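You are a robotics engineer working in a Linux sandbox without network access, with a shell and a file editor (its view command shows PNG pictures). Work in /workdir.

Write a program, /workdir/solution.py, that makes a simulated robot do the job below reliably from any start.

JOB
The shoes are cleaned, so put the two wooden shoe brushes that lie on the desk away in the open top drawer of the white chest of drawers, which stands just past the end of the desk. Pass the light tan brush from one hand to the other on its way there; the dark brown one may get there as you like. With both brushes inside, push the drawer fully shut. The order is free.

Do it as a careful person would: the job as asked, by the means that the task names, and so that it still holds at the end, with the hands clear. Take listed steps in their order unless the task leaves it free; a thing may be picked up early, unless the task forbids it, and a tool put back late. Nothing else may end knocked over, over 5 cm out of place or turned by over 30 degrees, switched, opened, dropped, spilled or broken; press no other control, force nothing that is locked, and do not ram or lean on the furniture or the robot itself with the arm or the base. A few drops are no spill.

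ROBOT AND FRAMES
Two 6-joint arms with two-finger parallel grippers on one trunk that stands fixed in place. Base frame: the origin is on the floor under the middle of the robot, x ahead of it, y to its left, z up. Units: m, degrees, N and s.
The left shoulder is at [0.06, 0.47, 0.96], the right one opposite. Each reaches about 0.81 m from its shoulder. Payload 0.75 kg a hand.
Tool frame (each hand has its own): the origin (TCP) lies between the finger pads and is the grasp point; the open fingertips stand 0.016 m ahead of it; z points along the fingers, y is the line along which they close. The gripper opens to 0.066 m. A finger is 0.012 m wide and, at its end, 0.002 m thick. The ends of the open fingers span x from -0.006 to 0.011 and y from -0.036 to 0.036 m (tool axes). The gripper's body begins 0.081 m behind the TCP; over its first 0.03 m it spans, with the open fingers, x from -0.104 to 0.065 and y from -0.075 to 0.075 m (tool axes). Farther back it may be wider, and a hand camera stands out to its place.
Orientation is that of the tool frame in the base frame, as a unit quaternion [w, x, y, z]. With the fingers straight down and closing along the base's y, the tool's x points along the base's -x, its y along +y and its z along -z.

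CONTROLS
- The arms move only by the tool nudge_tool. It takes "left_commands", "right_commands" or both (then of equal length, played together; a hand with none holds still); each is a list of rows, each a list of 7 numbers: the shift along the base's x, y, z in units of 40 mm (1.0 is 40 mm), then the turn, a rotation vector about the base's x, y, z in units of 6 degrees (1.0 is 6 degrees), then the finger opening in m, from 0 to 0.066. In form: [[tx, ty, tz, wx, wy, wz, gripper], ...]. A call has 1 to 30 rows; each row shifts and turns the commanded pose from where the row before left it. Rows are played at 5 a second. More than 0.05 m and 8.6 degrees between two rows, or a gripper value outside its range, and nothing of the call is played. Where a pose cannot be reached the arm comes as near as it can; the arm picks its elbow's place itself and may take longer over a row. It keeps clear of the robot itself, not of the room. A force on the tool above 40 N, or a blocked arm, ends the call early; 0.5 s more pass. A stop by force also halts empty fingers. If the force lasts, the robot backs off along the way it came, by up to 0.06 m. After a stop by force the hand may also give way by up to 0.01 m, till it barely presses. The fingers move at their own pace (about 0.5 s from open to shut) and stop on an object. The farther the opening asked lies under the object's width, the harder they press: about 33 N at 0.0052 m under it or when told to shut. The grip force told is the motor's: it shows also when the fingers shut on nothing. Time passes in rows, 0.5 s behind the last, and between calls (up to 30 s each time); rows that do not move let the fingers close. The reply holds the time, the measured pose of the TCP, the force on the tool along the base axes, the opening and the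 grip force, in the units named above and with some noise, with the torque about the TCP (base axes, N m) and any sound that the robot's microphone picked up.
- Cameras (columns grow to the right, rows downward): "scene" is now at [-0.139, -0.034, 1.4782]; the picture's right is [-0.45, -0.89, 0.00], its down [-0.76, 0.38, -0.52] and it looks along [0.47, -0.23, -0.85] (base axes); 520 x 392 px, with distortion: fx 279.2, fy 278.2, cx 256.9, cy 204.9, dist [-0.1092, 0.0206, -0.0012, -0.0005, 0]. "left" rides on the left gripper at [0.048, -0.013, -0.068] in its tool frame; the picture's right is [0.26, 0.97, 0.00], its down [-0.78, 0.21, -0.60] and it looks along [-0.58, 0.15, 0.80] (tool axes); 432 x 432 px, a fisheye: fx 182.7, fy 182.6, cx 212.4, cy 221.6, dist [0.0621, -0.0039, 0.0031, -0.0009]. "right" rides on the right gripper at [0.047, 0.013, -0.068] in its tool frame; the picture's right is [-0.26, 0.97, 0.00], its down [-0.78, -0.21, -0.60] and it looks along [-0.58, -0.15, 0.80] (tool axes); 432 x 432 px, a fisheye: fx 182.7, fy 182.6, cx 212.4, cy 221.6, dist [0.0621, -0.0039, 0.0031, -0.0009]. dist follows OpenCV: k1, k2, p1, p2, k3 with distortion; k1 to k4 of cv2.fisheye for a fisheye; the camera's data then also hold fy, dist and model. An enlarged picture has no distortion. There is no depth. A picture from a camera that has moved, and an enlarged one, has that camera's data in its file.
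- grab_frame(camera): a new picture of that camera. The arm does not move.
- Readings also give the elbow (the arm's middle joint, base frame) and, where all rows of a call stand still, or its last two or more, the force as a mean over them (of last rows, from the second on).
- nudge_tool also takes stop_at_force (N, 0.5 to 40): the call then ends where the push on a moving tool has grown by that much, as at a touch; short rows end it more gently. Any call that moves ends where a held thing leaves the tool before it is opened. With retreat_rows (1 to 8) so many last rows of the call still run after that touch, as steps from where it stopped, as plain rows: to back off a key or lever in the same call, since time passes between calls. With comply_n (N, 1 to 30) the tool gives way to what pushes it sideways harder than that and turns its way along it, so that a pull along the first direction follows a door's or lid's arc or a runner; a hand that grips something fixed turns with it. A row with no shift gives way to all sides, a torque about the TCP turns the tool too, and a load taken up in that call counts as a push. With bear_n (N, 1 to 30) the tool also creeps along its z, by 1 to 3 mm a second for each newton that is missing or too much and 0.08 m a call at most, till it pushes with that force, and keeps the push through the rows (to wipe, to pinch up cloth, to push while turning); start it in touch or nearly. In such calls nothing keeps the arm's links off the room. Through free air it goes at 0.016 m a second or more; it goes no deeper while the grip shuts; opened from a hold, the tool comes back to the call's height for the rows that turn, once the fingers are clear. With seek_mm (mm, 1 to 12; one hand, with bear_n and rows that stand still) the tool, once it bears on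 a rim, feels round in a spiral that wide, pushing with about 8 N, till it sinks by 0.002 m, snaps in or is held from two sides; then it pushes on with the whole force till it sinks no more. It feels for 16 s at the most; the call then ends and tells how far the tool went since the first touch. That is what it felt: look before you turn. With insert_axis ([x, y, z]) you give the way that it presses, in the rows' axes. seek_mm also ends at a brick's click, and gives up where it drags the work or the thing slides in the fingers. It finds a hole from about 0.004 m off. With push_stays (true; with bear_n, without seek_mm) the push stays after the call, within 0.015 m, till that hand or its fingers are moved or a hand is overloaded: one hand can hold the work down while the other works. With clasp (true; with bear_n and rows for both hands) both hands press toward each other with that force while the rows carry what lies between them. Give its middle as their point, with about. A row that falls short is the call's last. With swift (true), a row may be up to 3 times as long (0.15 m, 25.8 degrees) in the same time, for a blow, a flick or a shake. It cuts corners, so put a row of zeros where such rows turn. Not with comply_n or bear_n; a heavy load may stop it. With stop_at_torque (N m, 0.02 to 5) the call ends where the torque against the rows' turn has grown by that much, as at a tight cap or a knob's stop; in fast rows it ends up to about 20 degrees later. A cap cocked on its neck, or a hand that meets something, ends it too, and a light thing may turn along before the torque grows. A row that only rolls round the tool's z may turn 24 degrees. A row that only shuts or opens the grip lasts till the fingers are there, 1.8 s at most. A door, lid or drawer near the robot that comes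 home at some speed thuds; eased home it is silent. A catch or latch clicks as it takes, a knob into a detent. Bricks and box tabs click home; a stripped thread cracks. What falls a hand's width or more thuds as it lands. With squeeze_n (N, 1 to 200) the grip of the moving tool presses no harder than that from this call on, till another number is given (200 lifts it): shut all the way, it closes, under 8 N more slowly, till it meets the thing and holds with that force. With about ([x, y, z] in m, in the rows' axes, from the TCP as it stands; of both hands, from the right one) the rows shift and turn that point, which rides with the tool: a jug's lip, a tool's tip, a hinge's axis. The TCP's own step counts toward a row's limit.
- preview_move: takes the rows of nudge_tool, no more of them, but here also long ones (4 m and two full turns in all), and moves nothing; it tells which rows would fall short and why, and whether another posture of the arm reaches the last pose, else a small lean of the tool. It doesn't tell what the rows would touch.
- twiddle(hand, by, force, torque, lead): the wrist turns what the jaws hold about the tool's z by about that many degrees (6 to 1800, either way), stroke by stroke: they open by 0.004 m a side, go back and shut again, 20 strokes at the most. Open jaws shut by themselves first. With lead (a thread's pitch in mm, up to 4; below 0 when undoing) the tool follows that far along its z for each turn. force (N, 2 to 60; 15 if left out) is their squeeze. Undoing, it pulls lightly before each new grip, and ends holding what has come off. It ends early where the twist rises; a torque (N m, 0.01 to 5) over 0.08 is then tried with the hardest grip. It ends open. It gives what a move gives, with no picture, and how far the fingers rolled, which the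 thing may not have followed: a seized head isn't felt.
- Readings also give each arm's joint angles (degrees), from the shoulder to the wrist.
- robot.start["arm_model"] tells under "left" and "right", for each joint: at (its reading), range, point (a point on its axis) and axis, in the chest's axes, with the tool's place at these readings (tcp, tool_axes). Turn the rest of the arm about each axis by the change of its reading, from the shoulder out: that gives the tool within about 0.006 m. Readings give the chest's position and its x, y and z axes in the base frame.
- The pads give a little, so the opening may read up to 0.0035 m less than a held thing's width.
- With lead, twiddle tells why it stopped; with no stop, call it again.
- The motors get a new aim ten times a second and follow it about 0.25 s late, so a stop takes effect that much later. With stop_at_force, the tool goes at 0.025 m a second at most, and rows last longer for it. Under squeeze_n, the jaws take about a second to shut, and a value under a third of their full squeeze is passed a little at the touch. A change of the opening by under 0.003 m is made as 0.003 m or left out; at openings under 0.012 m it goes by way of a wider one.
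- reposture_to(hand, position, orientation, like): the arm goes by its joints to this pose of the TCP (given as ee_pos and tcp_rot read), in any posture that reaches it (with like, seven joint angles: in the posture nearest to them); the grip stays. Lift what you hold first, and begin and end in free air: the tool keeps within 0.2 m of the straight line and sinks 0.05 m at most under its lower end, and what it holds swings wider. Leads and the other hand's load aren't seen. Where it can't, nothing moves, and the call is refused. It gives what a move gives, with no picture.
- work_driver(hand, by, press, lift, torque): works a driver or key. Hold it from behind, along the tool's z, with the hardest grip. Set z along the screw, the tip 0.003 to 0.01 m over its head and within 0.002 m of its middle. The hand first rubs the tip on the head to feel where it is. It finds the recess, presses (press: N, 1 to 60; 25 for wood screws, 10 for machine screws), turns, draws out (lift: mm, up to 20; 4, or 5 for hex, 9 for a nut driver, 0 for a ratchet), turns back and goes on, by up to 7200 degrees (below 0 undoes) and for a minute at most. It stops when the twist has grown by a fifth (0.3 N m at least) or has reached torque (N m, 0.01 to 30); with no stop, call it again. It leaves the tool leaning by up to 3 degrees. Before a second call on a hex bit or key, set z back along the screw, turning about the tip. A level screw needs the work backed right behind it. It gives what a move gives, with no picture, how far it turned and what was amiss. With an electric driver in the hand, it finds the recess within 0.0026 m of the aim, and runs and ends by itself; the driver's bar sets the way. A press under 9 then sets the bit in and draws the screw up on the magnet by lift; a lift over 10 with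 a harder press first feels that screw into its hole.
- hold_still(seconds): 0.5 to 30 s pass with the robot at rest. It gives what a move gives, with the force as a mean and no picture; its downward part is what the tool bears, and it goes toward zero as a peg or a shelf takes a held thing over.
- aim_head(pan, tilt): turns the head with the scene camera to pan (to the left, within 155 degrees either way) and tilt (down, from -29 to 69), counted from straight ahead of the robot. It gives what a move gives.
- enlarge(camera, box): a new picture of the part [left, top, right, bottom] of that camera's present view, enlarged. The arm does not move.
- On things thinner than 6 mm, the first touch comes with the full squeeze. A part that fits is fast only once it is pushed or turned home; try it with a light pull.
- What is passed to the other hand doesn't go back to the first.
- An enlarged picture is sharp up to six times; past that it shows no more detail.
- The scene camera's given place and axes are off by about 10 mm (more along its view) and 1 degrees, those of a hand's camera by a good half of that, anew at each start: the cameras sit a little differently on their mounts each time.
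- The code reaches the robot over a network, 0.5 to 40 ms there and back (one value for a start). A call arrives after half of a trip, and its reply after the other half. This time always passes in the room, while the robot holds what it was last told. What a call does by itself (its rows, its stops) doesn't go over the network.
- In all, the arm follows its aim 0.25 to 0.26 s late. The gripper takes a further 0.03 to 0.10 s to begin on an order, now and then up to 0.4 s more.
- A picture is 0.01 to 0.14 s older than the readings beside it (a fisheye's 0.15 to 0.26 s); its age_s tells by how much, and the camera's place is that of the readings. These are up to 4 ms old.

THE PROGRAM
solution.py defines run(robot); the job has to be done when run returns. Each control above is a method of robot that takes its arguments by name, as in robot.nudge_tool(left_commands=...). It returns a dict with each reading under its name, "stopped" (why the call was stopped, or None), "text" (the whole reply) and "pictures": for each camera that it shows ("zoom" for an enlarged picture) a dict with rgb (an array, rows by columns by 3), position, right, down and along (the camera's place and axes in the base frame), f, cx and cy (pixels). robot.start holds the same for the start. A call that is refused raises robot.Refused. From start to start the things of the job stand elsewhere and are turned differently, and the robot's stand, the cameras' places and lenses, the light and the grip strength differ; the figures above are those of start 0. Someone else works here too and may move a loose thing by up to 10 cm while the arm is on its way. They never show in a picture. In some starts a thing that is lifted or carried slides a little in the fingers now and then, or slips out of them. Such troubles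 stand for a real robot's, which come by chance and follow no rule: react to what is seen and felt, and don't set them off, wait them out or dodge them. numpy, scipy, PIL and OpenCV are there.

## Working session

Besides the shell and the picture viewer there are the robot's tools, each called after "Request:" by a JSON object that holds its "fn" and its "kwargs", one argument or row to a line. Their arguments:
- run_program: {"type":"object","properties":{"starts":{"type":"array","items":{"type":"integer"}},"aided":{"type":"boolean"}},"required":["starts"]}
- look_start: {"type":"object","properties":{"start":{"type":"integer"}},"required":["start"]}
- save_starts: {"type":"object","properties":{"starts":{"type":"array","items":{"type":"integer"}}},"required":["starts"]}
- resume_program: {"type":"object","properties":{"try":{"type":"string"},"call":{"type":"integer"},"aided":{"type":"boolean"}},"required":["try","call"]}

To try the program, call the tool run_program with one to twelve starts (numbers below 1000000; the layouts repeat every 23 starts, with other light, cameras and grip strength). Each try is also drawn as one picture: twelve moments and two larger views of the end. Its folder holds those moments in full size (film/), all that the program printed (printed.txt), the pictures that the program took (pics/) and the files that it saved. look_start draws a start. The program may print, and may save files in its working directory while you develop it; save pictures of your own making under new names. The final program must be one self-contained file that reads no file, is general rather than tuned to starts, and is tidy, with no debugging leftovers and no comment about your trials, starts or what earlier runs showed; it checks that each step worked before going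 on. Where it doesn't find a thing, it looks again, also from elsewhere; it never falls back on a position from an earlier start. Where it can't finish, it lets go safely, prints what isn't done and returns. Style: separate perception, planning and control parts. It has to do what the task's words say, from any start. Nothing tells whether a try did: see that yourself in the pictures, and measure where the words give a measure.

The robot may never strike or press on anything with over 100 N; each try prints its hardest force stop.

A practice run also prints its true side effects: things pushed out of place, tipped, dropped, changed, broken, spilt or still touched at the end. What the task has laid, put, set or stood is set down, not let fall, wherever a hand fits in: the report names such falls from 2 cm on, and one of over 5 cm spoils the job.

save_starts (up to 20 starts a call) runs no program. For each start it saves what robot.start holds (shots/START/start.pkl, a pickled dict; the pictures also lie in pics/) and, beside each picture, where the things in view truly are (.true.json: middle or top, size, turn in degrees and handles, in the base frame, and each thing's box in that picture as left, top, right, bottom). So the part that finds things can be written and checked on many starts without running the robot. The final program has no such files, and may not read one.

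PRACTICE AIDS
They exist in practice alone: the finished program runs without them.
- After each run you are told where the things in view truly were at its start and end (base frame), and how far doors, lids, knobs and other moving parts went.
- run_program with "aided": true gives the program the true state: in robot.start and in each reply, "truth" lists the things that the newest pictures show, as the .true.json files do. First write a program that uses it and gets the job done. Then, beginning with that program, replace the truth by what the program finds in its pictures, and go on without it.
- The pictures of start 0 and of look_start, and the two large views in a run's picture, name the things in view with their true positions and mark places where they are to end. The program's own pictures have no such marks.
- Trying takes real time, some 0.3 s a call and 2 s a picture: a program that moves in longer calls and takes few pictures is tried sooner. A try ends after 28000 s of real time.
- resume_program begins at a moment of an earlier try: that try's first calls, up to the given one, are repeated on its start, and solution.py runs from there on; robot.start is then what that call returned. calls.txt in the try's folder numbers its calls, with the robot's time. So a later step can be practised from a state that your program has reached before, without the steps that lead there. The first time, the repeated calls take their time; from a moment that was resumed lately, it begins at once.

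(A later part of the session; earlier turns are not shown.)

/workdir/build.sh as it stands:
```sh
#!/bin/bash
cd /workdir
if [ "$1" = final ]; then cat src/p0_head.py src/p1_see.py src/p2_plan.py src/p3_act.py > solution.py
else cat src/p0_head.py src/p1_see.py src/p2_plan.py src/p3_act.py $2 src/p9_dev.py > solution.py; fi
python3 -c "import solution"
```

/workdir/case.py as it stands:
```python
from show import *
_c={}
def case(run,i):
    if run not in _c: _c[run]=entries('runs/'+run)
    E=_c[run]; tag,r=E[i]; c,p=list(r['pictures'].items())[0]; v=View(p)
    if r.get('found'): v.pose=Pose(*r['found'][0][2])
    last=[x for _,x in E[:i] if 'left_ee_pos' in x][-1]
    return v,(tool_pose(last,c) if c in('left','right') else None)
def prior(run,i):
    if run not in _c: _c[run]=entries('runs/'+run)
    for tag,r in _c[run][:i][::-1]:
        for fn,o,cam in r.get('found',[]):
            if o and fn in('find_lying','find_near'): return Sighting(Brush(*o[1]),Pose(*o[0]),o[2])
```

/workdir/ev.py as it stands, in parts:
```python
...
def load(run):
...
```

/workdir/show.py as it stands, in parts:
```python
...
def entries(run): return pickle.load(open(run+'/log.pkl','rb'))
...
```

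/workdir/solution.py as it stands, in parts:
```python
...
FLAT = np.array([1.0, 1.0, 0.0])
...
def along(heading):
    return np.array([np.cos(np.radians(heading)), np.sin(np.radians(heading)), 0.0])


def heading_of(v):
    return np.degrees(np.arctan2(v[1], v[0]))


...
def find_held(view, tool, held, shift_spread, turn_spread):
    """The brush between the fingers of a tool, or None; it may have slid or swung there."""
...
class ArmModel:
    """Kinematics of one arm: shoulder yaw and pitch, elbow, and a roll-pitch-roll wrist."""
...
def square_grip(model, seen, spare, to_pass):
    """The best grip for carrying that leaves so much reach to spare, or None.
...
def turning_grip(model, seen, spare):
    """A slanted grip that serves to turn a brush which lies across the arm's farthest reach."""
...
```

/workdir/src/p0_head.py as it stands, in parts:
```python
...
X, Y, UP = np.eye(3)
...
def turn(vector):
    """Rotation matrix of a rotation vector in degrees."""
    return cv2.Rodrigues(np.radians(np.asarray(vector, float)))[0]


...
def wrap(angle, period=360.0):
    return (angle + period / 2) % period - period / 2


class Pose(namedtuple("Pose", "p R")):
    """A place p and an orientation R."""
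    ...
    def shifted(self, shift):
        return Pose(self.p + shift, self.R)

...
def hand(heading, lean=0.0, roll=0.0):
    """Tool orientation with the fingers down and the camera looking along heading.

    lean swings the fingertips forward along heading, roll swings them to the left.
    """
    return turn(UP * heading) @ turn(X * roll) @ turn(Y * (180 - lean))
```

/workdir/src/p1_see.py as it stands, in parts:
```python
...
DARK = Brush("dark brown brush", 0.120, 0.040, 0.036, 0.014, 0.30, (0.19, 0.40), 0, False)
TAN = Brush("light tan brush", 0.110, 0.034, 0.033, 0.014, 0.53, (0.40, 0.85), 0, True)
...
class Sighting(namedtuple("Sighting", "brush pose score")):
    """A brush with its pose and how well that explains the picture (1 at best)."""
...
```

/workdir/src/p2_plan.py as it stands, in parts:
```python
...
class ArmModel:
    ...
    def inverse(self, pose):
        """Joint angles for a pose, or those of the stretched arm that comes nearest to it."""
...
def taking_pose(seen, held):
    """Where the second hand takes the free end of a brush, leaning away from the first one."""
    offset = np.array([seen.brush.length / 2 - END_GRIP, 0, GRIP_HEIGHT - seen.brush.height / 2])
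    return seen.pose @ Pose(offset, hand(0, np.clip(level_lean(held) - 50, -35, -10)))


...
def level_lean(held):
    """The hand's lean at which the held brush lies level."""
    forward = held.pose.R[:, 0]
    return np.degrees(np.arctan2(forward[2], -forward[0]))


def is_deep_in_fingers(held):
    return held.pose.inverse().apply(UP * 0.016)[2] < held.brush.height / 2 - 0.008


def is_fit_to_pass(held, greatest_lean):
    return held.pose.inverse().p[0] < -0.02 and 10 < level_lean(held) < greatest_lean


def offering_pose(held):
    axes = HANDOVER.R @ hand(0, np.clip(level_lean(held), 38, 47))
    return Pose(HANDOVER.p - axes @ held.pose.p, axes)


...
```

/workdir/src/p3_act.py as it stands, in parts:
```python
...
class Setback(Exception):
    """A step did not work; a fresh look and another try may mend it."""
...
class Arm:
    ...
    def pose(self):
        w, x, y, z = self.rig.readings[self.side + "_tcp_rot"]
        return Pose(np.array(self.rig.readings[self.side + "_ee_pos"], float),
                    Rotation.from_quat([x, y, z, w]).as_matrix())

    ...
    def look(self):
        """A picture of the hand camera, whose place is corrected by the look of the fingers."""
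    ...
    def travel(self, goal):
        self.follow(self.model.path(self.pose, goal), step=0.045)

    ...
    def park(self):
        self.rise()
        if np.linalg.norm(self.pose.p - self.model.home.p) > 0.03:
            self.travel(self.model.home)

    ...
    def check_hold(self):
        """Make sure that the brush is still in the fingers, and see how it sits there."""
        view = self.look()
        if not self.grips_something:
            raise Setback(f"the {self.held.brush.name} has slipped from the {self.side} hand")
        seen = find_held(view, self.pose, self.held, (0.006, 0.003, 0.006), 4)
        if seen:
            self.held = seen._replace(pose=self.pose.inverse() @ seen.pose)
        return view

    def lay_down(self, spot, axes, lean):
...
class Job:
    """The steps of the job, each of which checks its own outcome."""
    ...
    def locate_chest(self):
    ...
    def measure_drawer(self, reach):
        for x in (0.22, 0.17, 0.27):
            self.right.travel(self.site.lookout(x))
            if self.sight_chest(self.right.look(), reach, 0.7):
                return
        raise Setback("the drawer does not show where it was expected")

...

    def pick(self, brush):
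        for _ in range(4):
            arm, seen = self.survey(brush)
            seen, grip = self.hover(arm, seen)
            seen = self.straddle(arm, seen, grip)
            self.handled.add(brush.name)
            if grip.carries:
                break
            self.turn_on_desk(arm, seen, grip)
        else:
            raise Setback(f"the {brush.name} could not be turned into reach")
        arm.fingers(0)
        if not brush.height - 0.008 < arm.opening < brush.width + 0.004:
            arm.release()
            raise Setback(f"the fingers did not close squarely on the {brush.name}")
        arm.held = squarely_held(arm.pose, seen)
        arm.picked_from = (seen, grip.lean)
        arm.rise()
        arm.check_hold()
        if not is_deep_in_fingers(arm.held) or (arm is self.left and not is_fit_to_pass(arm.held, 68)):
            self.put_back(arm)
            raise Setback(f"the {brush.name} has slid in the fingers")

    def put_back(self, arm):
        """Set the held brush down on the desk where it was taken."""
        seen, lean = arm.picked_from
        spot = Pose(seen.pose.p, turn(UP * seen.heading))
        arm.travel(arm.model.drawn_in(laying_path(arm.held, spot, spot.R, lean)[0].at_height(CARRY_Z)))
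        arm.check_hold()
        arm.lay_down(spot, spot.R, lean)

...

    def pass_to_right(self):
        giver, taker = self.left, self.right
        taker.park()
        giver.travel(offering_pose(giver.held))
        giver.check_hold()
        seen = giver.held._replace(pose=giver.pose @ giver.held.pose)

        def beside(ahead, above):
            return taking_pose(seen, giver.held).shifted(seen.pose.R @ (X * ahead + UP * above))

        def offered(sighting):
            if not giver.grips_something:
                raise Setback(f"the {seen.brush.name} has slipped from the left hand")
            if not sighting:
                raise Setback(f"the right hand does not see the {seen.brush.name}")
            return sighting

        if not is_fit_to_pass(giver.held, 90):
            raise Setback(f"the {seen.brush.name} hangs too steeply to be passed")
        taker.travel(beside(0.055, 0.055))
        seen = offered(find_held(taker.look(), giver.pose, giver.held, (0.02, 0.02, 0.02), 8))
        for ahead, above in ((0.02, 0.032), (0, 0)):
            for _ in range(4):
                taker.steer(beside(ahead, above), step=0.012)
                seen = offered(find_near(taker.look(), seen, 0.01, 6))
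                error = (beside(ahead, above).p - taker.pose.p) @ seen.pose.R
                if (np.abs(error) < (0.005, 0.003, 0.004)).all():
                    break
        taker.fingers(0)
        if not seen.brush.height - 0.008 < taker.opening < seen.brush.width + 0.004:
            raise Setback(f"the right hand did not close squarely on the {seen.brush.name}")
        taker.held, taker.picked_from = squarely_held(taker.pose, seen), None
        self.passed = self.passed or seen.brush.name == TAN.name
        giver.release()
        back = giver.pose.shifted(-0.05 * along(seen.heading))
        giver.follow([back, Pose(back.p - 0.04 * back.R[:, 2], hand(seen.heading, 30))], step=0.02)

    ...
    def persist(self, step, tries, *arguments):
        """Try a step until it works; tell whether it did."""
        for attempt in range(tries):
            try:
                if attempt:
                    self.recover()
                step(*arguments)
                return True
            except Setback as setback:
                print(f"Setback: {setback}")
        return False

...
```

```bash
cd /workdir && python3 show.py 012_start0 72 82 | cut -c1-170; sed -n '74,84p' runs/012_start0/calls.txt | cut -c1-150
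```

```text
72 look<straddle<pick find_lying ligh r0 [534 473 770] h103 pitch-2 s0.98 T[530 473 766] 102
73 steer<straddle<pick l n4 d[1 1 -34] p[524 503 775] o66.0 g0 F[-12 -6 7] q[90 46 62 -126]
74 steer<straddle<pick l n1 d[3 2 1] p[527 505 776] o66.0 g0 F[-13 -6 6] q[90 46 62 -126]
76 look<straddle<pick find_near ligh r0 [534 474 769] h-78 pitch2 s0.94 T[530 473 766] 102
77 fingers<pick l n2 d[0 0 0] p[528 506 776] o32.9 g33 F[-12 -5 6] q[90 46 62 -126]
78 rise<pick l n8 d[-5 -2 162] p[523 505 918] o33.1 g33 F[-1 -1 -9] q[84 40 80 -109]
80 look<check_hold<pick find_held ligh r0 [7 1 10] h-180 pitch51 s0.53
81 travel<put_back<pick l n3 d[6 -35 0] p[531 475 922] o33.1 g33 F[19 7 -3] q[84 41 78 -107]
74 97.0 s nudge_tool
75 98.1 s hold_still
76 98.1 s grab_frame
77 99.8 s nudge_tool
78 101.9 s nudge_tool
79 102.9 s hold_still
80 102.9 s grab_frame
81 104.4 s nudge_tool
82 105.4 s hold_still
83 105.4 s grab_frame
84 106.5 s nudge_tool
```

```bash
cd /workdir && cat > src/x_resume.py <<'EOF'


def _carry_out(self):
    arm = self.left
    seen = Sighting(TAN, Pose(np.array([0.534, 0.474, 0.769]), turn(UP * -78)), 1)
    arm.width = 0
    arm.aim = arm.pose.shifted(UP * 0.012)
    arm.held = Sighting(TAN, Pose(hand(0, 40).T @ np.array([0.033, 0, -0.0065]), hand(0, 40).T), 1)
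    arm.picked_from = (seen, 40)
    self.handled = {TAN.name, DARK.name}; self.stowed = {DARK.name: 0.21}; self.last_seen[TAN.name] = seen.pose.p
    arm.check_hold()
    print('held', arm.held.pose.inverse().p.round(3), round(level_lean(arm.held)), arm.held.score)
    self.put_back(arm)
    self.locate_chest(); self.measure_drawer((0.06, 0.06, 0.025))
    self.persist(self.put_away, 4, TAN)
    self.persist(self.shut_drawer, 3)
    self.persist(self.let_go, 2)
Job.carry_out = _carry_out
EOF
./build.sh dev src/x_resume.py
```

```text
(no output)
```

Request:
{"fn": "resume_program", "kwargs": {
  "try": "012_start0",
  "call": 78,
  "aided": true
}}

```text
start 0: the program ran to its end; ended at 254 s after 91 calls; force stops 0; side effects: none; picture: runs/019_start0/film.png
truly, at the start (base frame, m): horsehair buffing brush middle [0.626, -0.36, 0.768], turned -144.0 degrees; top chest drawer inside top [0.06, -0.851, 0.692], turned 180.0 degrees; top chest drawer middle [0.06, -0.791, 0.723], slid to 0.2 (shut 0.0, open 0.343); lint roller middle [0.618, 0.183, 0.776], turned 0.0 degrees
truly, at the end (base frame, m): crepe suede brush middle [0.105, -0.961, 0.708], turned 180.0 degrees; top chest drawer middle [0.06, -0.991, 0.723], slid to -0.0 (shut 0.0, open 0.343)
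truly, parts that move: top chest drawer slides from 0 (shut) to 343 (open) mm: 200 at the start, -0 to 223.3 on the way, -0 at the end; desk lamp switch slides from 0 (shut) to 2 (open) mm: -0 at the start, -0 to -0 on the way, -0 at the end; second chest drawer slides from 0 (shut) to 343 (open) mm: 0 at the start, 0 to 0 on the way, 0 at the end; lint roller drum turns from 0 (shut) to 360 (open) degrees: 0 at the start, 0 to 0 on the way, 0 at the end; third chest drawer slides from 0 (shut) to 343 (open) mm: 0 at the start, 0 to 0 on the way, 0 at the end
held [-0.033  0.     0.006] 40 1
plan ligh [0.517 0.543 0.765] -79 0 (40, 0, 0) True
shut at 0.0002 click
Both brushes are in the drawer and it is shut.
```

```bash
cd /workdir && python3 show.py 019_start0 0 22 3 0.8 | cut -c1-170
```

```text
2 look<check_hold<_carry_out find_held:None
3 travel<put_back<_carry_out l n2 d[4 1 0] p[529 508 922] o33.1 g33 F[19 6 -4] q[85 41 77 -112]
5 look<check_hold<put_back find_held:None
6 steer<lay_down<put_back l n1 d[-2 -2 0] p[527 508 922] o33.1 g33 F[18 8 -2] q[86 41 77 -112]
7 lay_down<put_back<_carry_out l n3 d[2 2 -51] p[530 509 890] o33.1 g33 F[2 3 4] q[88 42 71 -117]
8 feel_towards<lay_down<put_back l n18 d[0 0 -87] p[531 510 853] o33.1 g33 F[1 1 0] q[90 44 67 -120] STOP stopped in row 11 (left hand): the force on the to
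9 feel_towards<lay_down<put_back l n13 d[-4 -4 -61] p[530 509 853] o33.1 g33 F[-7 -3 -2] q[90 44 68 -120] STOP stopped in row 5 (left hand): the force on the too
10 lay_down<put_back<_carry_out l n22 d[-18 86 -78] p[512 587 790] o33.6 g9 F[-21 -11 17] q[82 40 72 -128]
11 lay_down<put_back<_carry_out l n1 d[0 0 -4] p[512 587 789] o33.8 g10 F[-19 -9 20] q[82 40 72 -129]
12 fingers<release<lay_down l n2 d[0 0 0] p[512 587 790] o65.5 g0 F[8 5 -1] q[82 40 72 -129]
13 rise<lay_down<put_back l n8 d[1 -8 178] p[512 585 936] o65.5 g0 F[0 0 -8] q[75 38 90 -115]
16 scene_views<locate_chest<_carry_out chest [71 -855 8] o0.222 q0.91
17 travel<measure_drawer<_carry_out r n15 d[-87 -281 -95] p[277 -750 956] o66.0 g0 F[1 -2 6] q[107 1 70 -52]
19 look<measure_drawer<_carry_out chest [61 -803 -3] o0.220 q0.83
20 travel<park<survey r n15 d[85 281 100] p[362 -472 1043] o66.0 g0 F[1 -1 -8] q[104 0 87 -1]
21 travel<survey<pick l n30 d[-38 -114 -20] p[475 473 925] o65.5 g0 F[16 1 -1] q[107 0 52 -1]
```

View /workdir/v/a.png

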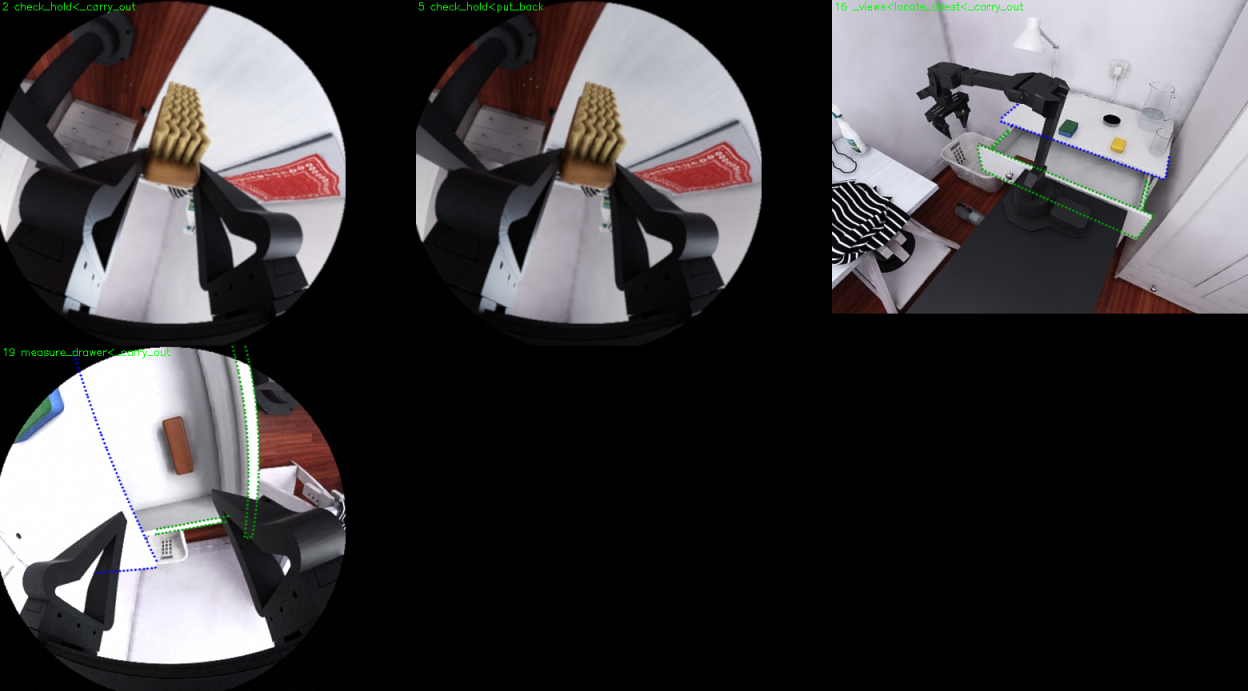

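```bash
cd /workdir && cat > dg.py <<'EOF'
from case import *
import ev
G=find_held.__globals__
nom=Sighting(TAN,Pose(hand(0,40).T@np.array([0.033,0,-0.0065]),hand(0,40).T),1)
old=G['best_of']
def spy(s,l):
    s=list(s)
    if l>0: print('   ',[(round(x.score,2),round(level_lean(x._replace(pose=T.inverse()@x.pose)))) for x in s])
    return old(s,l)
from solution import level_lean
G['best_of']=spy
for run,i in (('019_start0',2),('019_start0',5),('012_start0',80),('012_start0',99),('012_start0',131),('012_start0',171),('014_start21',86),('014_start21',89),('012_start15',122)):
    v,T=case(run,i); print(run,i,end=''); find_held(v,T,nom,(0.006,0.003,0.006),4)
EOF
python3 dg.py
```

```text
019_start0 2    [(np.float64(0.53), 51), (np.float64(0.5), 59), (np.float64(0.51), 50), (np.float64(0.47), 109), (np.float64(0.17), -18), (np.float64(0.44), 122), (np.float64(0.15), -29)]
019_start0 5    [(np.float64(0.54), 50), (np.float64(0.5), 60), (np.float64(0.52), 50), (np.float64(0.48), 109), (np.float64(0.17), -17), (np.float64(0.45), 122), (np.float64(0.14), -29)]
012_start0 80    [(np.float64(0.52), 51), (np.float64(0.69), 104), (np.float64(0.5), 50), (np.float64(0.71), 105), (np.float64(0.18), -19), (np.float64(0.46), 123), (np.float64(0.16), -31)]
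012_start0 99    [(np.float64(0.46), 49), (np.float64(0.64), 102), (np.float64(0.47), 39), (np.float64(0.66), 102), (np.float64(0.26), -4), (np.float64(0.42), 121), (np.float64(0.2), -17)]
012_start0 131    [(np.float64(0.43), 46), (np.float64(0.64), 101), (np.float64(0.5), 40), (np.float64(0.65), 102), (np.float64(0.2), -1), (np.float64(0.41), 119), (np.float64(0.09), -30)]
012_start0 171    [(np.float64(0.45), 49), (np.float64(0.63), 100), (np.float64(0.48), 40), (np.float64(0.65), 101), (np.float64(0.25), -7), (np.float64(0.41), 119), (np.float64(0.18), -22)]
014_start21 86    [(np.float64(0.74), 41), (np.float64(0.52), 65), (np.float64(0.71), 41), (np.float64(0.37), 81), (np.float64(0.3), -1), (np.float64(0.2), 117), (np.float64(0.1), -50)]
014_start21 89    [(np.float64(0.7), 43), (np.float64(0.71), 62), (np.float64(0.67), 42), (np.float64(0.54), 79), (np.float64(0.3), 4), (np.float64(0.5), 79), (np.float64(0.12), -49)]
012_start15 122    [(np.float64(0.9), 37)]
```

```bash
cd /workdir && python3 - <<'EOF'
p='src/p3_act.py'; s=open(p).read()
s=s.replace('''        if seen:
            self.held = seen._replace(pose=self.pose.inverse() @ seen.pose)
        return view
''','''        self.held = seen._replace(pose=self.pose.inverse() @ seen.pose) if seen else self.held._replace(score=0)
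        return view
''')
s=s.replace('''        """Make sure that the brush is still in the fingers, and see how it sits there."""
''','''        """Make sure that the brush is still in the fingers, and see how it sits there (score 0: unclear)."""
''')
s=s.replace('''    def pick(self, brush):
        for _ in range(4):
''','''    def pick(self, brush):
        first_try = brush.name not in self.handled
        for _ in range(4):
''')
s=s.replace('''        if not is_deep_in_fingers(arm.held) or (arm is self.left and not is_fit_to_pass(arm.held, 68)):
''','''        unfit_to_pass = not is_fit_to_pass(arm.held) or (first_try and arm.held.score == 0)
        if not is_deep_in_fingers(arm.held) or (arm is self.left and unfit_to_pass):
''')
old=s[s.index("    def pass_to_right(self):"):s.index("        for ahead, above in ((0.02")]
new='''    def pass_to_right(self):
        giver, taker, name = self.left, self.right, self.left.held.brush.name

        def offered(sighting):
            if not giver.grips_something:
                raise Setback(f"the {name} has slipped from the left hand")
            if not sighting:
                raise Setback(f"the right hand does not see the {name}")
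            if sighting.pose.R[2, 0] < -0.7:
                raise Setback(f"the {name} hangs too steeply to be passed")
            return sighting

        def beside(ahead, above):
            return taking_pose(seen, giver.held).shifted(seen.pose.R @ (X * ahead + UP * above))

        taker.park()
        giver.travel(offering_pose(giver.held))
        giver.check_hold()
        seen = offered(giver.held._replace(pose=giver.pose @ giver.held.pose))
        taker.travel(beside(0.055, 0.055))
        seen = offered(find_held(taker.look(), giver.pose, giver.held, (0.02, 0.02, 0.02), 8))
'''
s=s.replace(old,new)
s=s.replace('''did not close squarely on the {seen.brush.name}")
        taker.held''','''did not close squarely on the {name}")
        taker.held''')
s=s.replace("self.passed or seen.brush.name == TAN.name","self.passed or name == TAN.name")
s=s.replace('''            except Setback as setback:
''','''            except (Setback, ValueError, cv2.error) as setback:  # the last two: a picture that defies fitting
''')
open(p,'w').write(s)
p='src/p2_plan.py'; s=open(p).read()
s=s.replace('''def is_fit_to_pass(held, greatest_lean):
    return held.pose.inverse().p[0] < -0.02 and 10 < level_lean(held) < greatest_lean''','''def is_fit_to_pass(held):
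    """Whether enough of the brush stands out ahead of the fingers, and not too steeply."""
    return held.pose.inverse().p[0] < -0.02 and 10 < level_lean(held) < 68''')
open(p,'w').write(s)
EOF
./build.sh; grep -n "is_fit_to_pass" solution.py
```

```text
775:def is_fit_to_pass(held):
1273:        unfit_to_pass = not is_fit_to_pass(arm.held) or (first_try and arm.held.score == 0)
```

Request:
{"fn": "run_program", "kwargs": {
  "starts": [46,47,48,49,50,51,52,53,54,55,56,57],
  "aided": true
}}

```text
start 46: the program ran to its end; ended at 199 s after 132 calls; force stops 0; side effects: none; picture: runs/020_start46/film.png
truly, at the start (base frame, m): horsehair buffing brush middle [0.626, -0.36, 0.768], turned -144.0 degrees; top chest drawer inside top [0.06, -0.851, 0.692], turned 180.0 degrees; crepe suede brush middle [0.53, 0.473, 0.766], turned 102.0 degrees; top chest drawer middle [0.06, -0.791, 0.723], slid to 0.2 (shut 0.0, open 0.343); lint roller middle [0.618, 0.183, 0.776], turned 0.0 degrees
truly, at the end (base frame, m): crepe suede brush middle [0.107, -0.965, 0.708], turned -180.0 degrees; top chest drawer middle [0.06, -0.991, 0.723], slid to -0.0 (shut 0.0, open 0.343)
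truly, parts that move: top chest drawer slides from 0 (shut) to 343 (open) mm: 200 at the start, -0 to 233.3 on the way, -0 at the end; desk lamp switch slides from 0 (shut) to 2 (open) mm: -0 at the start, -0 to -0 on the way, -0 at the end; lint roller drum turns from 0 (shut) to 360 (open) degrees: 0 at the start, 0 to 0 on the way, 0 at the end; second chest drawer slides from 0 (shut) to 343 (open) mm: 0 at the start, 0 to 0 on the way, 0 at the end
plan dark [ 0.626 -0.36   0.761] 35 0 (0, 0, 0) True
plan ligh [0.53  0.47  0.769] -76 0 (40, 0, 0) True
shut at 0.002 click
Both brushes are in the drawer and it is shut.

start 47: the program ran to its end; ended at 217 s after 142 calls; force stops 0; side effects: none; picture: runs/020_start47/film.png
truly, at the start (base frame, m): horsehair buffing brush middle [0.691, -0.339, 0.768], turned 134.0 degrees; top chest drawer inside top [0.11, -0.851, 0.692], turned 180.0 degrees; crepe suede brush middle [0.587, 0.586, 0.766], turned -68.0 degrees; top chest drawer middle [0.11, -0.791, 0.723], slid to 0.2 (shut 0.0, open 0.343)
truly, at the end (base frame, m): crepe suede brush middle [0.107, -0.962, 0.708], turned -1.0 degrees; top chest drawer middle [0.11, -0.991, 0.723], slid to -0.0 (shut 0.0, open 0.343)
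truly, parts that move: top chest drawer slides from 0 (shut) to 343 (open) mm: 200 at the start, -0 to 225.9 on the way, -0 at the end; desk lamp switch slides from 0 (shut) to 2 (open) mm: -0 at the start, -0 to -0 on the way, -0 at the end; second chest drawer slides from 0 (shut) to 343 (open) mm: 0 at the start, 0 to 0 on the way, 0 at the end; lint roller drum turns from 0 (shut) to 360 (open) degrees: 0 at the start, 0 to 0 on the way, 0 at the end; third chest drawer slides from 0 (shut) to 343 (open) mm: 0 at the start, 0 to 0 on the way, 0 at the end
plan dark [ 0.686 -0.344  0.754] -45 0 (25, 5, 0) True
plan ligh [0.579 0.589 0.762] -76 0 (40, 0, 0) True
Setback: the light tan brush has been moved
plan ligh [0.629 0.605 0.765] -74 0 (35, 5, 5) True
shut at 0.0003 click
Both brushes are in the drawer and it is shut.

start 48: the program ran to its end; ended at 204 s after 137 calls; force stops 0; side effects: none; picture: runs/020_start48/film.png
truly, at the start (base frame, m): horsehair buffing brush middle [0.49, -0.375, 0.768], turned -77.0 degrees; top chest drawer inside top [0.01, -0.901, 0.692], turned 180.0 degrees; crepe suede brush middle [0.659, 0.386, 0.766], turned -61.0 degrees; top chest drawer middle [0.01, -0.841, 0.723], slid to 0.2 (shut 0.0, open 0.343); lint roller middle [0.568, 0.133, 0.776], turned 0.0 degrees
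truly, at the end (base frame, m): crepe suede brush middle [0.044, -1.011, 0.708], turned -1.0 degrees; top chest drawer middle [0.01, -1.041, 0.723], slid to -0.0 (shut 0.0, open 0.343)
truly, parts that move: top chest drawer slides from 0 (shut) to 343 (open) mm: 200 at the start, -0 to 227.3 on the way, -0 at the end; desk lamp switch slides from 0 (shut) to 2 (open) mm: -0 at the start, -0 to -0 on the way, -0 at the end; lint roller drum turns from 0 (shut) to 360 (open) degrees: 0 at the start, 0 to 0 on the way, 0 at the end; second chest drawer slides from 0 (shut) to 343 (open) mm: 0 at the start, 0 to 0 on the way, 0 at the end; third chest drawer slides from 0 (shut) to 343 (open) mm: 0 at the start, 0 to 0 on the way, 0 at the end
plan dark [ 0.5   -0.375  0.77 ] -73 0 (0, 0, 0) True
plan ligh [0.655 0.387 0.766] -59 0 (40, 0, 0) True
shut at 0.0007 click
Both brushes are in the drawer and it is shut.

start 49: the program ran to its end; ended at 188 s after 122 calls; force stops 0; side effects: none; picture: runs/020_start49/film.png
truly, at the start (base frame, m): horsehair buffing brush middle [0.62, -0.309, 0.768], turned 143.0 degrees; top chest drawer inside top [0.06, -0.851, 0.692], turned 180.0 degrees; crepe suede brush middle [0.596, 0.445, 0.766], turned -144.0 degrees; top chest drawer middle [0.06, -0.791, 0.723], slid to 0.2 (shut 0.0, open 0.343); lint roller middle [0.618, 0.183, 0.776], turned 0.0 degrees
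truly, at the end (base frame, m): crepe suede brush middle [0.106, -0.961, 0.708], turned 178.0 degrees; top chest drawer middle [0.06, -0.991, 0.723], slid to -0.0 (shut 0.0, open 0.343)
truly, parts that move: top chest drawer slides from 0 (shut) to 343 (open) mm: 200 at the start, -0 to 228.7 on the way, -0 at the end; desk lamp switch slides from 0 (shut) to 2 (open) mm: -0 at the start, -0 to -0 on the way, -0 at the end; lint roller drum turns from 0 (shut) to 360 (open) degrees: 0 at the start, 0 to 0 on the way, 0 at the end; second chest drawer slides from 0 (shut) to 343 (open) mm: 0 at the start, 0 to 0 on the way, 0 at the end; third chest drawer slides from 0 (shut) to 343 (open) mm: 0 at the start, 0 to 0 on the way, 0 at the end
plan dark [ 0.62  -0.311  0.768] -35 0 (5, 0, 0) True
plan ligh [0.602 0.437 0.768] 32 0 (40, 0, 0) True
shut at -0.0018 click
Both brushes are in the drawer and it is shut.

start 50: the program ran to its end; ended at 209 s after 166 calls; force stops 0; side effects: none; picture: runs/020_start50/film.png
truly, at the start (base frame, m): horsehair buffing brush middle [0.714, -0.345, 0.768], turned -30.0 degrees; top chest drawer inside top [0.11, -0.851, 0.692], turned 180.0 degrees; crepe suede brush middle [0.731, 0.541, 0.766], turned -133.0 degrees; top chest drawer middle [0.11, -0.791, 0.723], slid to 0.2 (shut 0.0, open 0.343)
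truly, at the end (base frame, m): horsehair buffing brush middle [0.796, -0.318, 0.768], turned -24.0 degrees; top chest drawer inside top [0.11, -0.823, 0.692], turned 180.0 degrees; crepe suede brush middle [0.321, -0.736, 0.708], turned 178.0 degrees; top chest drawer middle [0.11, -0.763, 0.723], slid to 0.2276 (shut 0.0, open 0.343)
truly, parts that move: top chest drawer slides from 0 (shut) to 343 (open) mm: 200 at the start, 200 to 227.6 on the way, 227.6 at the end; desk lamp switch slides from 0 (shut) to 2 (open) mm: -0 at the start, -0 to -0 on the way, -0 at the end; lint roller drum turns from 0 (shut) to 360 (open) degrees: 0 at the start, 0 to 0 on the way, 0 at the end; second chest drawer slides from 0 (shut) to 343 (open) mm: 0 at the start, 0 to 0 on the way, 0 at the end
plan dark [ 0.717 -0.343  0.762] -35 0 (35, 0, 5) True
plan dark [ 0.797 -0.329  0.764] -33 0 (40, 35, 5) False
Setback: the dark brown brush lies out of reach
Setback: the dark brown brush lies out of reach
Setback: the dark brown brush lies out of reach
Setback: the dark brown brush lies out of reach
Setback: the dark brown brush lies out of reach
Setback: the dark brown brush lies out of reach
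Setback: the dark brown brush lies out of reach
Setback: the dark brown brush lies out of reach
plan ligh [0.748 0.544 0.769] 44 0 (45, 0, 0) True
Setback: stopped in row 7 (left hand): the held thing left the tool; the commanded pose is now the measured one
plan ligh [0.719 0.529 0.773] 40 0 (40, 0, 0) True
Not done: the dark brown brush is not in the drawer; the drawer is not shut.

start 51: the program ran to its end; ended at 199 s after 133 calls; force stops 0; side effects: none; picture: runs/020_start51/film.png
truly, at the start (base frame, m): horsehair buffing brush middle [0.638, -0.338, 0.768], turned 94.0 degrees; top chest drawer inside top [0.06, -0.851, 0.692], turned 180.0 degrees; crepe suede brush middle [0.696, 0.476, 0.766], turned 145.0 degrees; top chest drawer middle [0.06, -0.791, 0.723], slid to 0.2 (shut 0.0, open 0.343); lint roller middle [0.618, 0.183, 0.776], turned 0.0 degrees
truly, at the end (base frame, m): crepe suede brush middle [0.106, -0.96, 0.708], turned 180.0 degrees; top chest drawer middle [0.06, -0.991, 0.723], slid to -0.0 (shut 0.0, open 0.343)
truly, parts that move: top chest drawer slides from 0 (shut) to 343 (open) mm: 200 at the start, -0 to 231.7 on the way, -0 at the end; desk lamp switch slides from 0 (shut) to 2 (open) mm: -0 at the start, -0 to -0 on the way, -0 at the end; second chest drawer slides from 0 (shut) to 343 (open) mm: 0 at the start, 0 to 0 on the way, 0 at the end; lint roller drum turns from 0 (shut) to 360 (open) degrees: 0 at the start, 0 to 0 on the way, 0 at the end
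plan dark [ 0.638 -0.336  0.768] 96 0 (0, -5, 0) True
plan ligh [0.696 0.477 0.767] -35 0 (40, 0, 0) True
shut at -0.0007 click
Both brushes are in the drawer and it is shut.

start 52: the program ran to its end; ended at 197 s after 125 calls; force stops 0; side effects: none; picture: runs/020_start52/film.png
truly, at the start (base frame, m): horsehair buffing brush middle [0.566, -0.424, 0.768], turned -4.0 degrees; top chest drawer inside top [0.01, -0.901, 0.692], turned 180.0 degrees; crepe suede brush middle [0.587, 0.513, 0.766], turned 139.0 degrees; top chest drawer middle [0.01, -0.841, 0.723], slid to 0.2 (shut 0.0, open 0.343); lint roller middle [0.568, 0.133, 0.776], turned 0.0 degrees; high-necked striped top middle [0.621, -0.12, 0.765], its own corners (two of the hem, then the upper outer ends) [[0.805, -0.271, 0.752], [0.528, -0.25, 0.756], [0.68, -0.3, 0.759], [0.557, -0.299, 0.757]], the middle of its top edge [0.619, -0.275, 0.76], 33% lying open; lint roller drum middle [0.625, 0.133, 0.776], turned to 0.0 degrees (shut 0.0, open 360.0)
truly, at the end (base frame, m): crepe suede brush middle [0.054, -1.011, 0.708], turned 180.0 degrees; top chest drawer middle [0.01, -1.041, 0.723], slid to -0.0 (shut 0.0, open 0.343)
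truly, parts that move: top chest drawer slides from 0 (shut) to 343 (open) mm: 200 at the start, -0 to 228.8 on the way, -0 at the end; lint roller drum turns from 0 (shut) to 360 (open) degrees: 0 at the start, 0 to 0 on the way, 0 at the end; desk lamp switch slides from 0 (shut) to 2 (open) mm: -0 at the start, -0 to -0 on the way, -0 at the end; second chest drawer slides from 0 (shut) to 343 (open) mm: 0 at the start, 0 to 0 on the way, 0 at the end; third chest drawer slides from 0 (shut) to 343 (open) mm: 0 at the start, 0 to 0 on the way, 0 at the end
plan dark [ 0.567 -0.424  0.758] -6 0 (0, 0, 0) True
plan ligh [0.586 0.516 0.765] -40 0 (40, 0, 0) True
shut at 0.0022 click
Both brushes are in the drawer and it is shut.

start 53: the program ran to its end; ended at 200 s after 131 calls; force stops 0; side effects: none; picture: runs/020_start53/film.png
truly, at the start (base frame, m): horsehair buffing brush middle [0.563, -0.373, 0.768], turned 9.0 degrees; top chest drawer inside top [0.06, -0.851, 0.692], turned 180.0 degrees; crepe suede brush middle [0.547, 0.433, 0.766], turned 94.0 degrees; top chest drawer middle [0.06, -0.791, 0.723], slid to 0.2 (shut 0.0, open 0.343); lint roller middle [0.618, 0.183, 0.776], turned 0.0 degrees
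truly, at the end (base frame, m): crepe suede brush middle [0.11, -0.961, 0.708], turned -180.0 degrees; top chest drawer middle [0.06, -0.991, 0.723], slid to -0.0 (shut 0.0, open 0.343)
truly, parts that move: top chest drawer slides from 0 (shut) to 343 (open) mm: 200 at the start, -0 to 231.7 on the way, -0 at the end; desk lamp switch slides from 0 (shut) to 2 (open) mm: -0 at the start, -0 to -0 on the way, -0 at the end; second chest drawer slides from 0 (shut) to 343 (open) mm: 0 at the start, 0 to 0 on the way, 0 at the end; lint roller drum turns from 0 (shut) to 360 (open) degrees: 0 at the start, 0 to 0 on the way, 0 at the end
plan dark [ 0.566 -0.371  0.763] 8 0 (0, 0, 0) True
plan ligh [0.553 0.435 0.771] -86 0 (40, 0, 0) True
shut at 0.0033 click
Both brushes are in the drawer and it is shut.

start 54: the program ran to its end; ended at 193 s after 135 calls; force stops 0; side effects: none; picture: runs/020_start54/film.png
truly, at the start (base frame, m): horsehair buffing brush middle [0.704, -0.312, 0.768], turned -140.0 degrees; top chest drawer inside top [0.16, -0.851, 0.692], turned 180.0 degrees; crepe suede brush middle [0.756, 0.565, 0.766], turned 170.0 degrees; top chest drawer middle [0.16, -0.791, 0.723], slid to 0.2 (shut 0.0, open 0.343)
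truly, at the end (base frame, m): crepe suede brush middle [0.202, -0.959, 0.708], turned 180.0 degrees; top chest drawer middle [0.16, -0.991, 0.723], slid to -0.0 (shut 0.0, open 0.343)
truly, parts that move: top chest drawer slides from 0 (shut) to 343 (open) mm: 200 at the start, -0 to 227.4 on the way, -0 at the end; desk lamp switch slides from 0 (shut) to 2 (open) mm: -0 at the start, -0 to -0 on the way, -0 at the end; lint roller drum turns from 0 (shut) to 360 (open) degrees: 0 at the start, 0 to 0 on the way, 0 at the end; second chest drawer slides from 0 (shut) to 343 (open) mm: 0 at the start, 0 to 0 on the way, 0 at the end
plan dark [ 0.709 -0.312  0.77 ] 36 0 (25, 0, 0) True
plan ligh [0.759 0.572 0.764] -15 0 (40, 0, 0) True
shut at -0.0044 click
Both brushes are in the drawer and it is shut.

start 55: the program ran to its end; ended at 187 s after 128 calls; force stops 0; side effects: none; picture: runs/020_start55/film.png
truly, at the start (base frame, m): horsehair buffing brush middle [0.561, -0.355, 0.768], turned 74.0 degrees; top chest drawer inside top [0.06, -0.851, 0.692], turned 180.0 degrees; crepe suede brush middle [0.669, 0.561, 0.766], turned -179.0 degrees; top chest drawer middle [0.06, -0.791, 0.723], slid to 0.2 (shut 0.0, open 0.343); lint roller middle [0.618, 0.183, 0.776], turned 0.0 degrees
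truly, at the end (base frame, m): crepe suede brush middle [0.111, -0.957, 0.708], turned -177.0 degrees; top chest drawer middle [0.06, -0.991, 0.723], slid to -0.0 (shut 0.0, open 0.343)
truly, parts that move: top chest drawer slides from 0 (shut) to 343 (open) mm: 200 at the start, -0 to 231.2 on the way, -0 at the end; desk lamp switch slides from 0 (shut) to 2 (open) mm: -0 at the start, -0 to -0 on the way, -0 at the end; lint roller drum turns from 0 (shut) to 360 (open) degrees: 0 at the start, 0 to 0 on the way, 0 at the end; second chest drawer slides from 0 (shut) to 343 (open) mm: 0 at the start, 0 to 0 on the way, 0 at the end
plan dark [ 0.56  -0.353  0.768] 68 0 (0, 0, 0) True
plan ligh [0.661 0.563 0.758] -1 0 (30, 0, 0) True
shut at -0.0082 click
Both brushes are in the drawer and it is shut.

start 56: the program ran to its end; ended at 186 s after 129 calls; force stops 0; side effects: none; picture: runs/020_start56/film.png
truly, at the start (base frame, m): horsehair buffing brush middle [0.689, -0.329, 0.768], turned 176.0 degrees; top chest drawer inside top [0.16, -0.851, 0.692], turned 180.0 degrees; crepe suede brush middle [0.654, 0.53, 0.766], turned -102.0 degrees; top chest drawer middle [0.16, -0.791, 0.723], slid to 0.2 (shut 0.0, open 0.343)
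truly, at the end (base frame, m): crepe suede brush middle [0.204, -0.957, 0.708], turned 179.0 degrees; top chest drawer middle [0.16, -0.991, 0.723], slid to -0.0 (shut 0.0, open 0.343)
truly, parts that move: top chest drawer slides from 0 (shut) to 343 (open) mm: 200 at the start, -0 to 228.5 on the way, -0 at the end; desk lamp switch slides from 0 (shut) to 2 (open) mm: -0 at the start, -0 to -0 on the way, -0 at the end; second chest drawer slides from 0 (shut) to 343 (open) mm: 0 at the start, 0 to 0 on the way, 0 at the end; lint roller drum turns from 0 (shut) to 360 (open) degrees: 0 at the start, 0 to 0 on the way, 0 at the end; third chest drawer slides from 0 (shut) to 343 (open) mm: 0 at the start, 0 to 0 on the way, 0 at the end
plan dark [ 0.69  -0.331  0.768] -1 0 (20, 0, 0) True
plan ligh [0.652 0.525 0.763] 80 0 (35, 0, 0) True
shut at 0.0037 click
Both brushes are in the drawer and it is shut.

start 57: the program ran to its end; ended at 215 s after 153 calls; force stops 0; side effects: none; picture: runs/020_start57/film.png
truly, at the start (base frame, m): horsehair buffing brush middle [0.69, -0.332, 0.768], turned 169.0 degrees; top chest drawer inside top [0.06, -0.851, 0.692], turned 180.0 degrees; crepe suede brush middle [0.602, 0.586, 0.766], turned 2.0 degrees; top chest drawer middle [0.06, -0.791, 0.723], slid to 0.2 (shut 0.0, open 0.343); lint roller middle [0.618, 0.183, 0.776], turned 0.0 degrees
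truly, at the end (base frame, m): crepe suede brush middle [0.102, -0.958, 0.708], turned -1.0 degrees; top chest drawer middle [0.06, -0.991, 0.723], slid to -0.0 (shut 0.0, open 0.343)
truly, parts that move: top chest drawer slides from 0 (shut) to 343 (open) mm: 200 at the start, -0 to 229.6 on the way, -0 at the end; desk lamp switch slides from 0 (shut) to 2 (open) mm: -0 at the start, -0 to -0 on the way, -0 at the end; spray bottle trigger turns from 0 (shut) to 20 (open) degrees: -0 at the start, -0 to -0 on the way, -0 at the end; second chest drawer slides from 0 (shut) to 343 (open) mm: 0 at the start, 0 to 0 on the way, 0 at the end; lint roller drum turns from 0 (shut) to 360 (open) degrees: 0 at the start, 0 to 0 on the way, 0 at the end; third chest drawer slides from 0 (shut) to 343 (open) mm: 0 at the start, 0 to 0 on the way, 0 at the end
plan dark [ 0.701 -0.334  0.761] -10 0 (25, 0, 0) True
plan ligh [0.606 0.575 0.768] 7 0 (25, 0, 0) True
Setback: the light tan brush has been moved
plan ligh [0.695 0.61  0.767] 6 0 (30, 0, 0) True
shut at -0.0067 click
Both brushes are in the drawer and it is shut.
```

```bash
cd /workdir && cat > mv.py <<'EOF'
from show import *
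for run in sorted(glob.glob('runs/0[012]*')):
    try: E=entries(run)
    except Exception: continue
    if run[5:8] in('015','016','017','018','019'): continue
    first={}; done=set()
    for i,x in enumerate(E):
        tag,r=x if isinstance(x,tuple) else ('',x)
        if not isinstance(r,dict): continue
        for t in r.get('truth',[]):
            k=t['name'][:5]
            if k not in('horse','crepe') or k in done: continue
            c=np.array(t['centre']); first.setdefault(k,(c,t['yaw']))
            d=c-first[k][0]
            if np.linalg.norm(d)>0.015:
                done.add(k)
                if abs(d[2])<0.004 and np.linalg.norm(d)<0.13:
                    sh=np.array([.06,-.47 if k=='horse' else .47]); print(run[5:],k,first[k][0][:2],(d[:2]*1000).round(),round(np.linalg.norm(d)*1000),'dyaw',round(wrap(t['yaw']-first[k][1])),'dist %.3f -> %.3f'%(np.linalg.norm(first[k][0][:2]-sh),np.linalg.norm(c[:2]-sh)),tag[11:40])
EOF
python3 mv.py; cat t2.py | head -30
```

```text
007_start16 horse [ 0.579 -0.345] [52. -3.] 52 dyaw 1 dist 0.534 -> 0.584 
009_start14 crepe [0.724 0.346] [ 49. -27.] 56 dyaw -2 dist 0.675 -> 0.729 look_crepe
009_start29 crepe [0.587 0.513] [24. 93.] 96 dyaw -6 dist 0.529 -> 0.568 
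009_start32 crepe [0.669 0.561] [-10.  72.] 73 dyaw -13 dist 0.616 -> 0.621 look_crepe
012_start12 horse [ 0.735 -0.35 ] [-22.  20.] 30 dyaw -1 dist 0.686 -> 0.668 steer<straddle<turn_on_desk
012_start16 crepe [0.601 0.547] [  2. -21.] 21 dyaw 0 dist 0.546 -> 0.546 travel<straddle<pick
012_start19 horse [ 0.729 -0.409] [-47.  46.] 66 dyaw -1 dist 0.672 -> 0.631 travel<straddle<pick
012_start20 horse [ 0.668 -0.33 ] [-29.  -9.] 30 dyaw -1 dist 0.624 -> 0.594 travel<straddle<pick
013_start0 crepe [0.53  0.473] [46. 33.] 57 dyaw -5 dist 0.470 -> 0.517 steer<straddle<pick
013_start1 horse [ 0.691 -0.339] [27. 14.] 30 dyaw 1 dist 0.644 -> 0.674 travel<hover<pick
013_start15 crepe [0.609 0.51 ] [22. 53.] 57 dyaw 4 dist 0.550 -> 0.579 steer<straddle<pick
013_start20 crepe [0.661 0.464] [59.  7.] 59 dyaw 3 dist 0.601 -> 0.660 steer<straddle<pick
014_start17 horse [ 0.614 -0.351] [24. 19.] 31 dyaw 0 dist 0.567 -> 0.594 steer<straddle<pick
014_start2 crepe [0.659 0.386] [-28. -60.] 66 dyaw 10 dist 0.605 -> 0.589 steer<straddle<pick
014_start6 horse [ 0.566 -0.424] [16. 49.] 52 dyaw -1 dist 0.508 -> 0.531 travel<hover<pick
014_start9 horse [ 0.561 -0.355] [58. 14.] 60 dyaw 6 dist 0.514 -> 0.574 travel<hover<pick
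020_start47 crepe [0.587 0.586] [48. 19.] 52 dyaw 3 dist 0.540 -> 0.591 steer<straddle<pick
020_start50 horse [ 0.714 -0.345] [76. 24.] 80 dyaw 1 dist 0.666 -> 0.745 travel<hover<pick
020_start50 crepe [0.731 0.541] [-22. -16.] 27 dyaw -4 dist 0.675 -> 0.651 rise<pick
020_start57 crepe [0.602 0.586] [90. 33.] 96 dyaw 0 dist 0.554 -> 0.649 steer<straddle<pick
from solution import *
import pickle,json,glob,time,sys
sys.path.insert(0,'dev'); import base
m=ArmModel('right'); k=base.Kin('right'); P=Pose(np.array([0.5,-0.3,0.8]),hand(30,20,10)); print(m.inverse(P),k.ik(*P)[0],m.forward(m.inverse(P)).p, np.abs(m.forward(m.inverse(P)).R-P.R).max())
print(np.abs(hand(30,20,10)-base.rot(UP,30)@base.rot(X,10)@base.rot(Y,-20)@base.DOWN).max())
for i in range(1,23):
    T={}
    for f in glob.glob(f'shots/{i}/pics/*.true.json'):
        j=json.load(open(f)); j=j if isinstance(j,list) else j.get('things',j)
        for t in j:
            if 'brush' in t['name']: T[t['name'][:5]]=t
    out=[]
    for n,side,b in (('horse','right',DARK),('crepe','left',TAN)):
        m=ArmModel(side); s=Sighting(b,Pose(np.array(T[n]['centre']),turn(UP*T[n]['yaw'])),1); t0=time.time()
        p=square_grip(m,s,0.018,side=='left')
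        if p: out.append(f'{n} {p[1][:3]} q {m.inverse(p[1].pose(p[0])).round()[2:]}')
        else:
            p=turning_grip(m,s,0.018); out.append(f'{n} TURN {p and p[1][:3]} {p and len(turning_path(m,p[0],p[1].pose(p[0])))*5-5} {time.time()-t0:.2f}s')
    print(i,' | '.join(out))
```

```bash
cd /workdir && cat > lay.py <<'EOF'
import json,glob,numpy as np
def layouts():
    out={}
    for i in range(1,24):
        for f in glob.glob(f'shots/{i}/pics/*.true.json'):
            j=json.load(open(f)); j=j if isinstance(j,list) else j.get('things',j)
            for t in j:
                if 'brush' in t['name']: out[i%23,t['name'][:5]]=(np.array(t['centre']),t['yaw'])
    return out
EOF
cat > mc.py <<'EOF'
from solution import *
from lay import layouts
import time
rng=np.random.default_rng(0); L=layouts(); print(len(L))
rows=[]
for (i,k),(c,yaw) in sorted(L.items()):
    side,b=('right',DARK) if k=='horse' else ('left',TAN); m=ArmModel(side)
    for n in range(12):
        p=c+along(rng.uniform(0,360))*rng.uniform(.03,.1); h=yaw+rng.uniform(-12,12)
        D=np.linalg.norm((p-m.shoulder)*FLAT); th=abs(wrap(h-heading_of(p-m.shoulder),180))
        s=Sighting(b,Pose(p,turn(UP*h)),1)
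        r='sq' if D<0.58 or square_grip(m,s,0.018,side=='left') else 'turn' if turning_grip(m,s,0.018) else 'none'
        rows.append((i,k,D,th,r))
import collections; print(collections.Counter(r[4] for r in rows))
for r in sorted(rows,key=lambda r:r[3]):
    if r[4]=='none': print(r[0],r[1],'%.3f %.0f'%r[2:4],end=' | ')
EOF
time python3 mc.py
```

```text
46
Counter({'sq': 450, 'turn': 89, 'none': 13})
8 crepe 0.751 9 | 8 crepe 0.783 13 | 8 crepe 0.768 14 | 19 horse 0.746 15 | 8 crepe 0.752 18 | 10 horse 0.736 20 | 8 crepe 0.736 25 | 8 crepe 0.768 33 | 14 crepe 0.753 56 | 19 crepe 0.762 63 | 19 crepe 0.758 64 | 19 crepe 0.764 72 | 12 horse 0.745 81 | 
real	0m16.935s
user	0m17.064s
sys	0m0.052s
```

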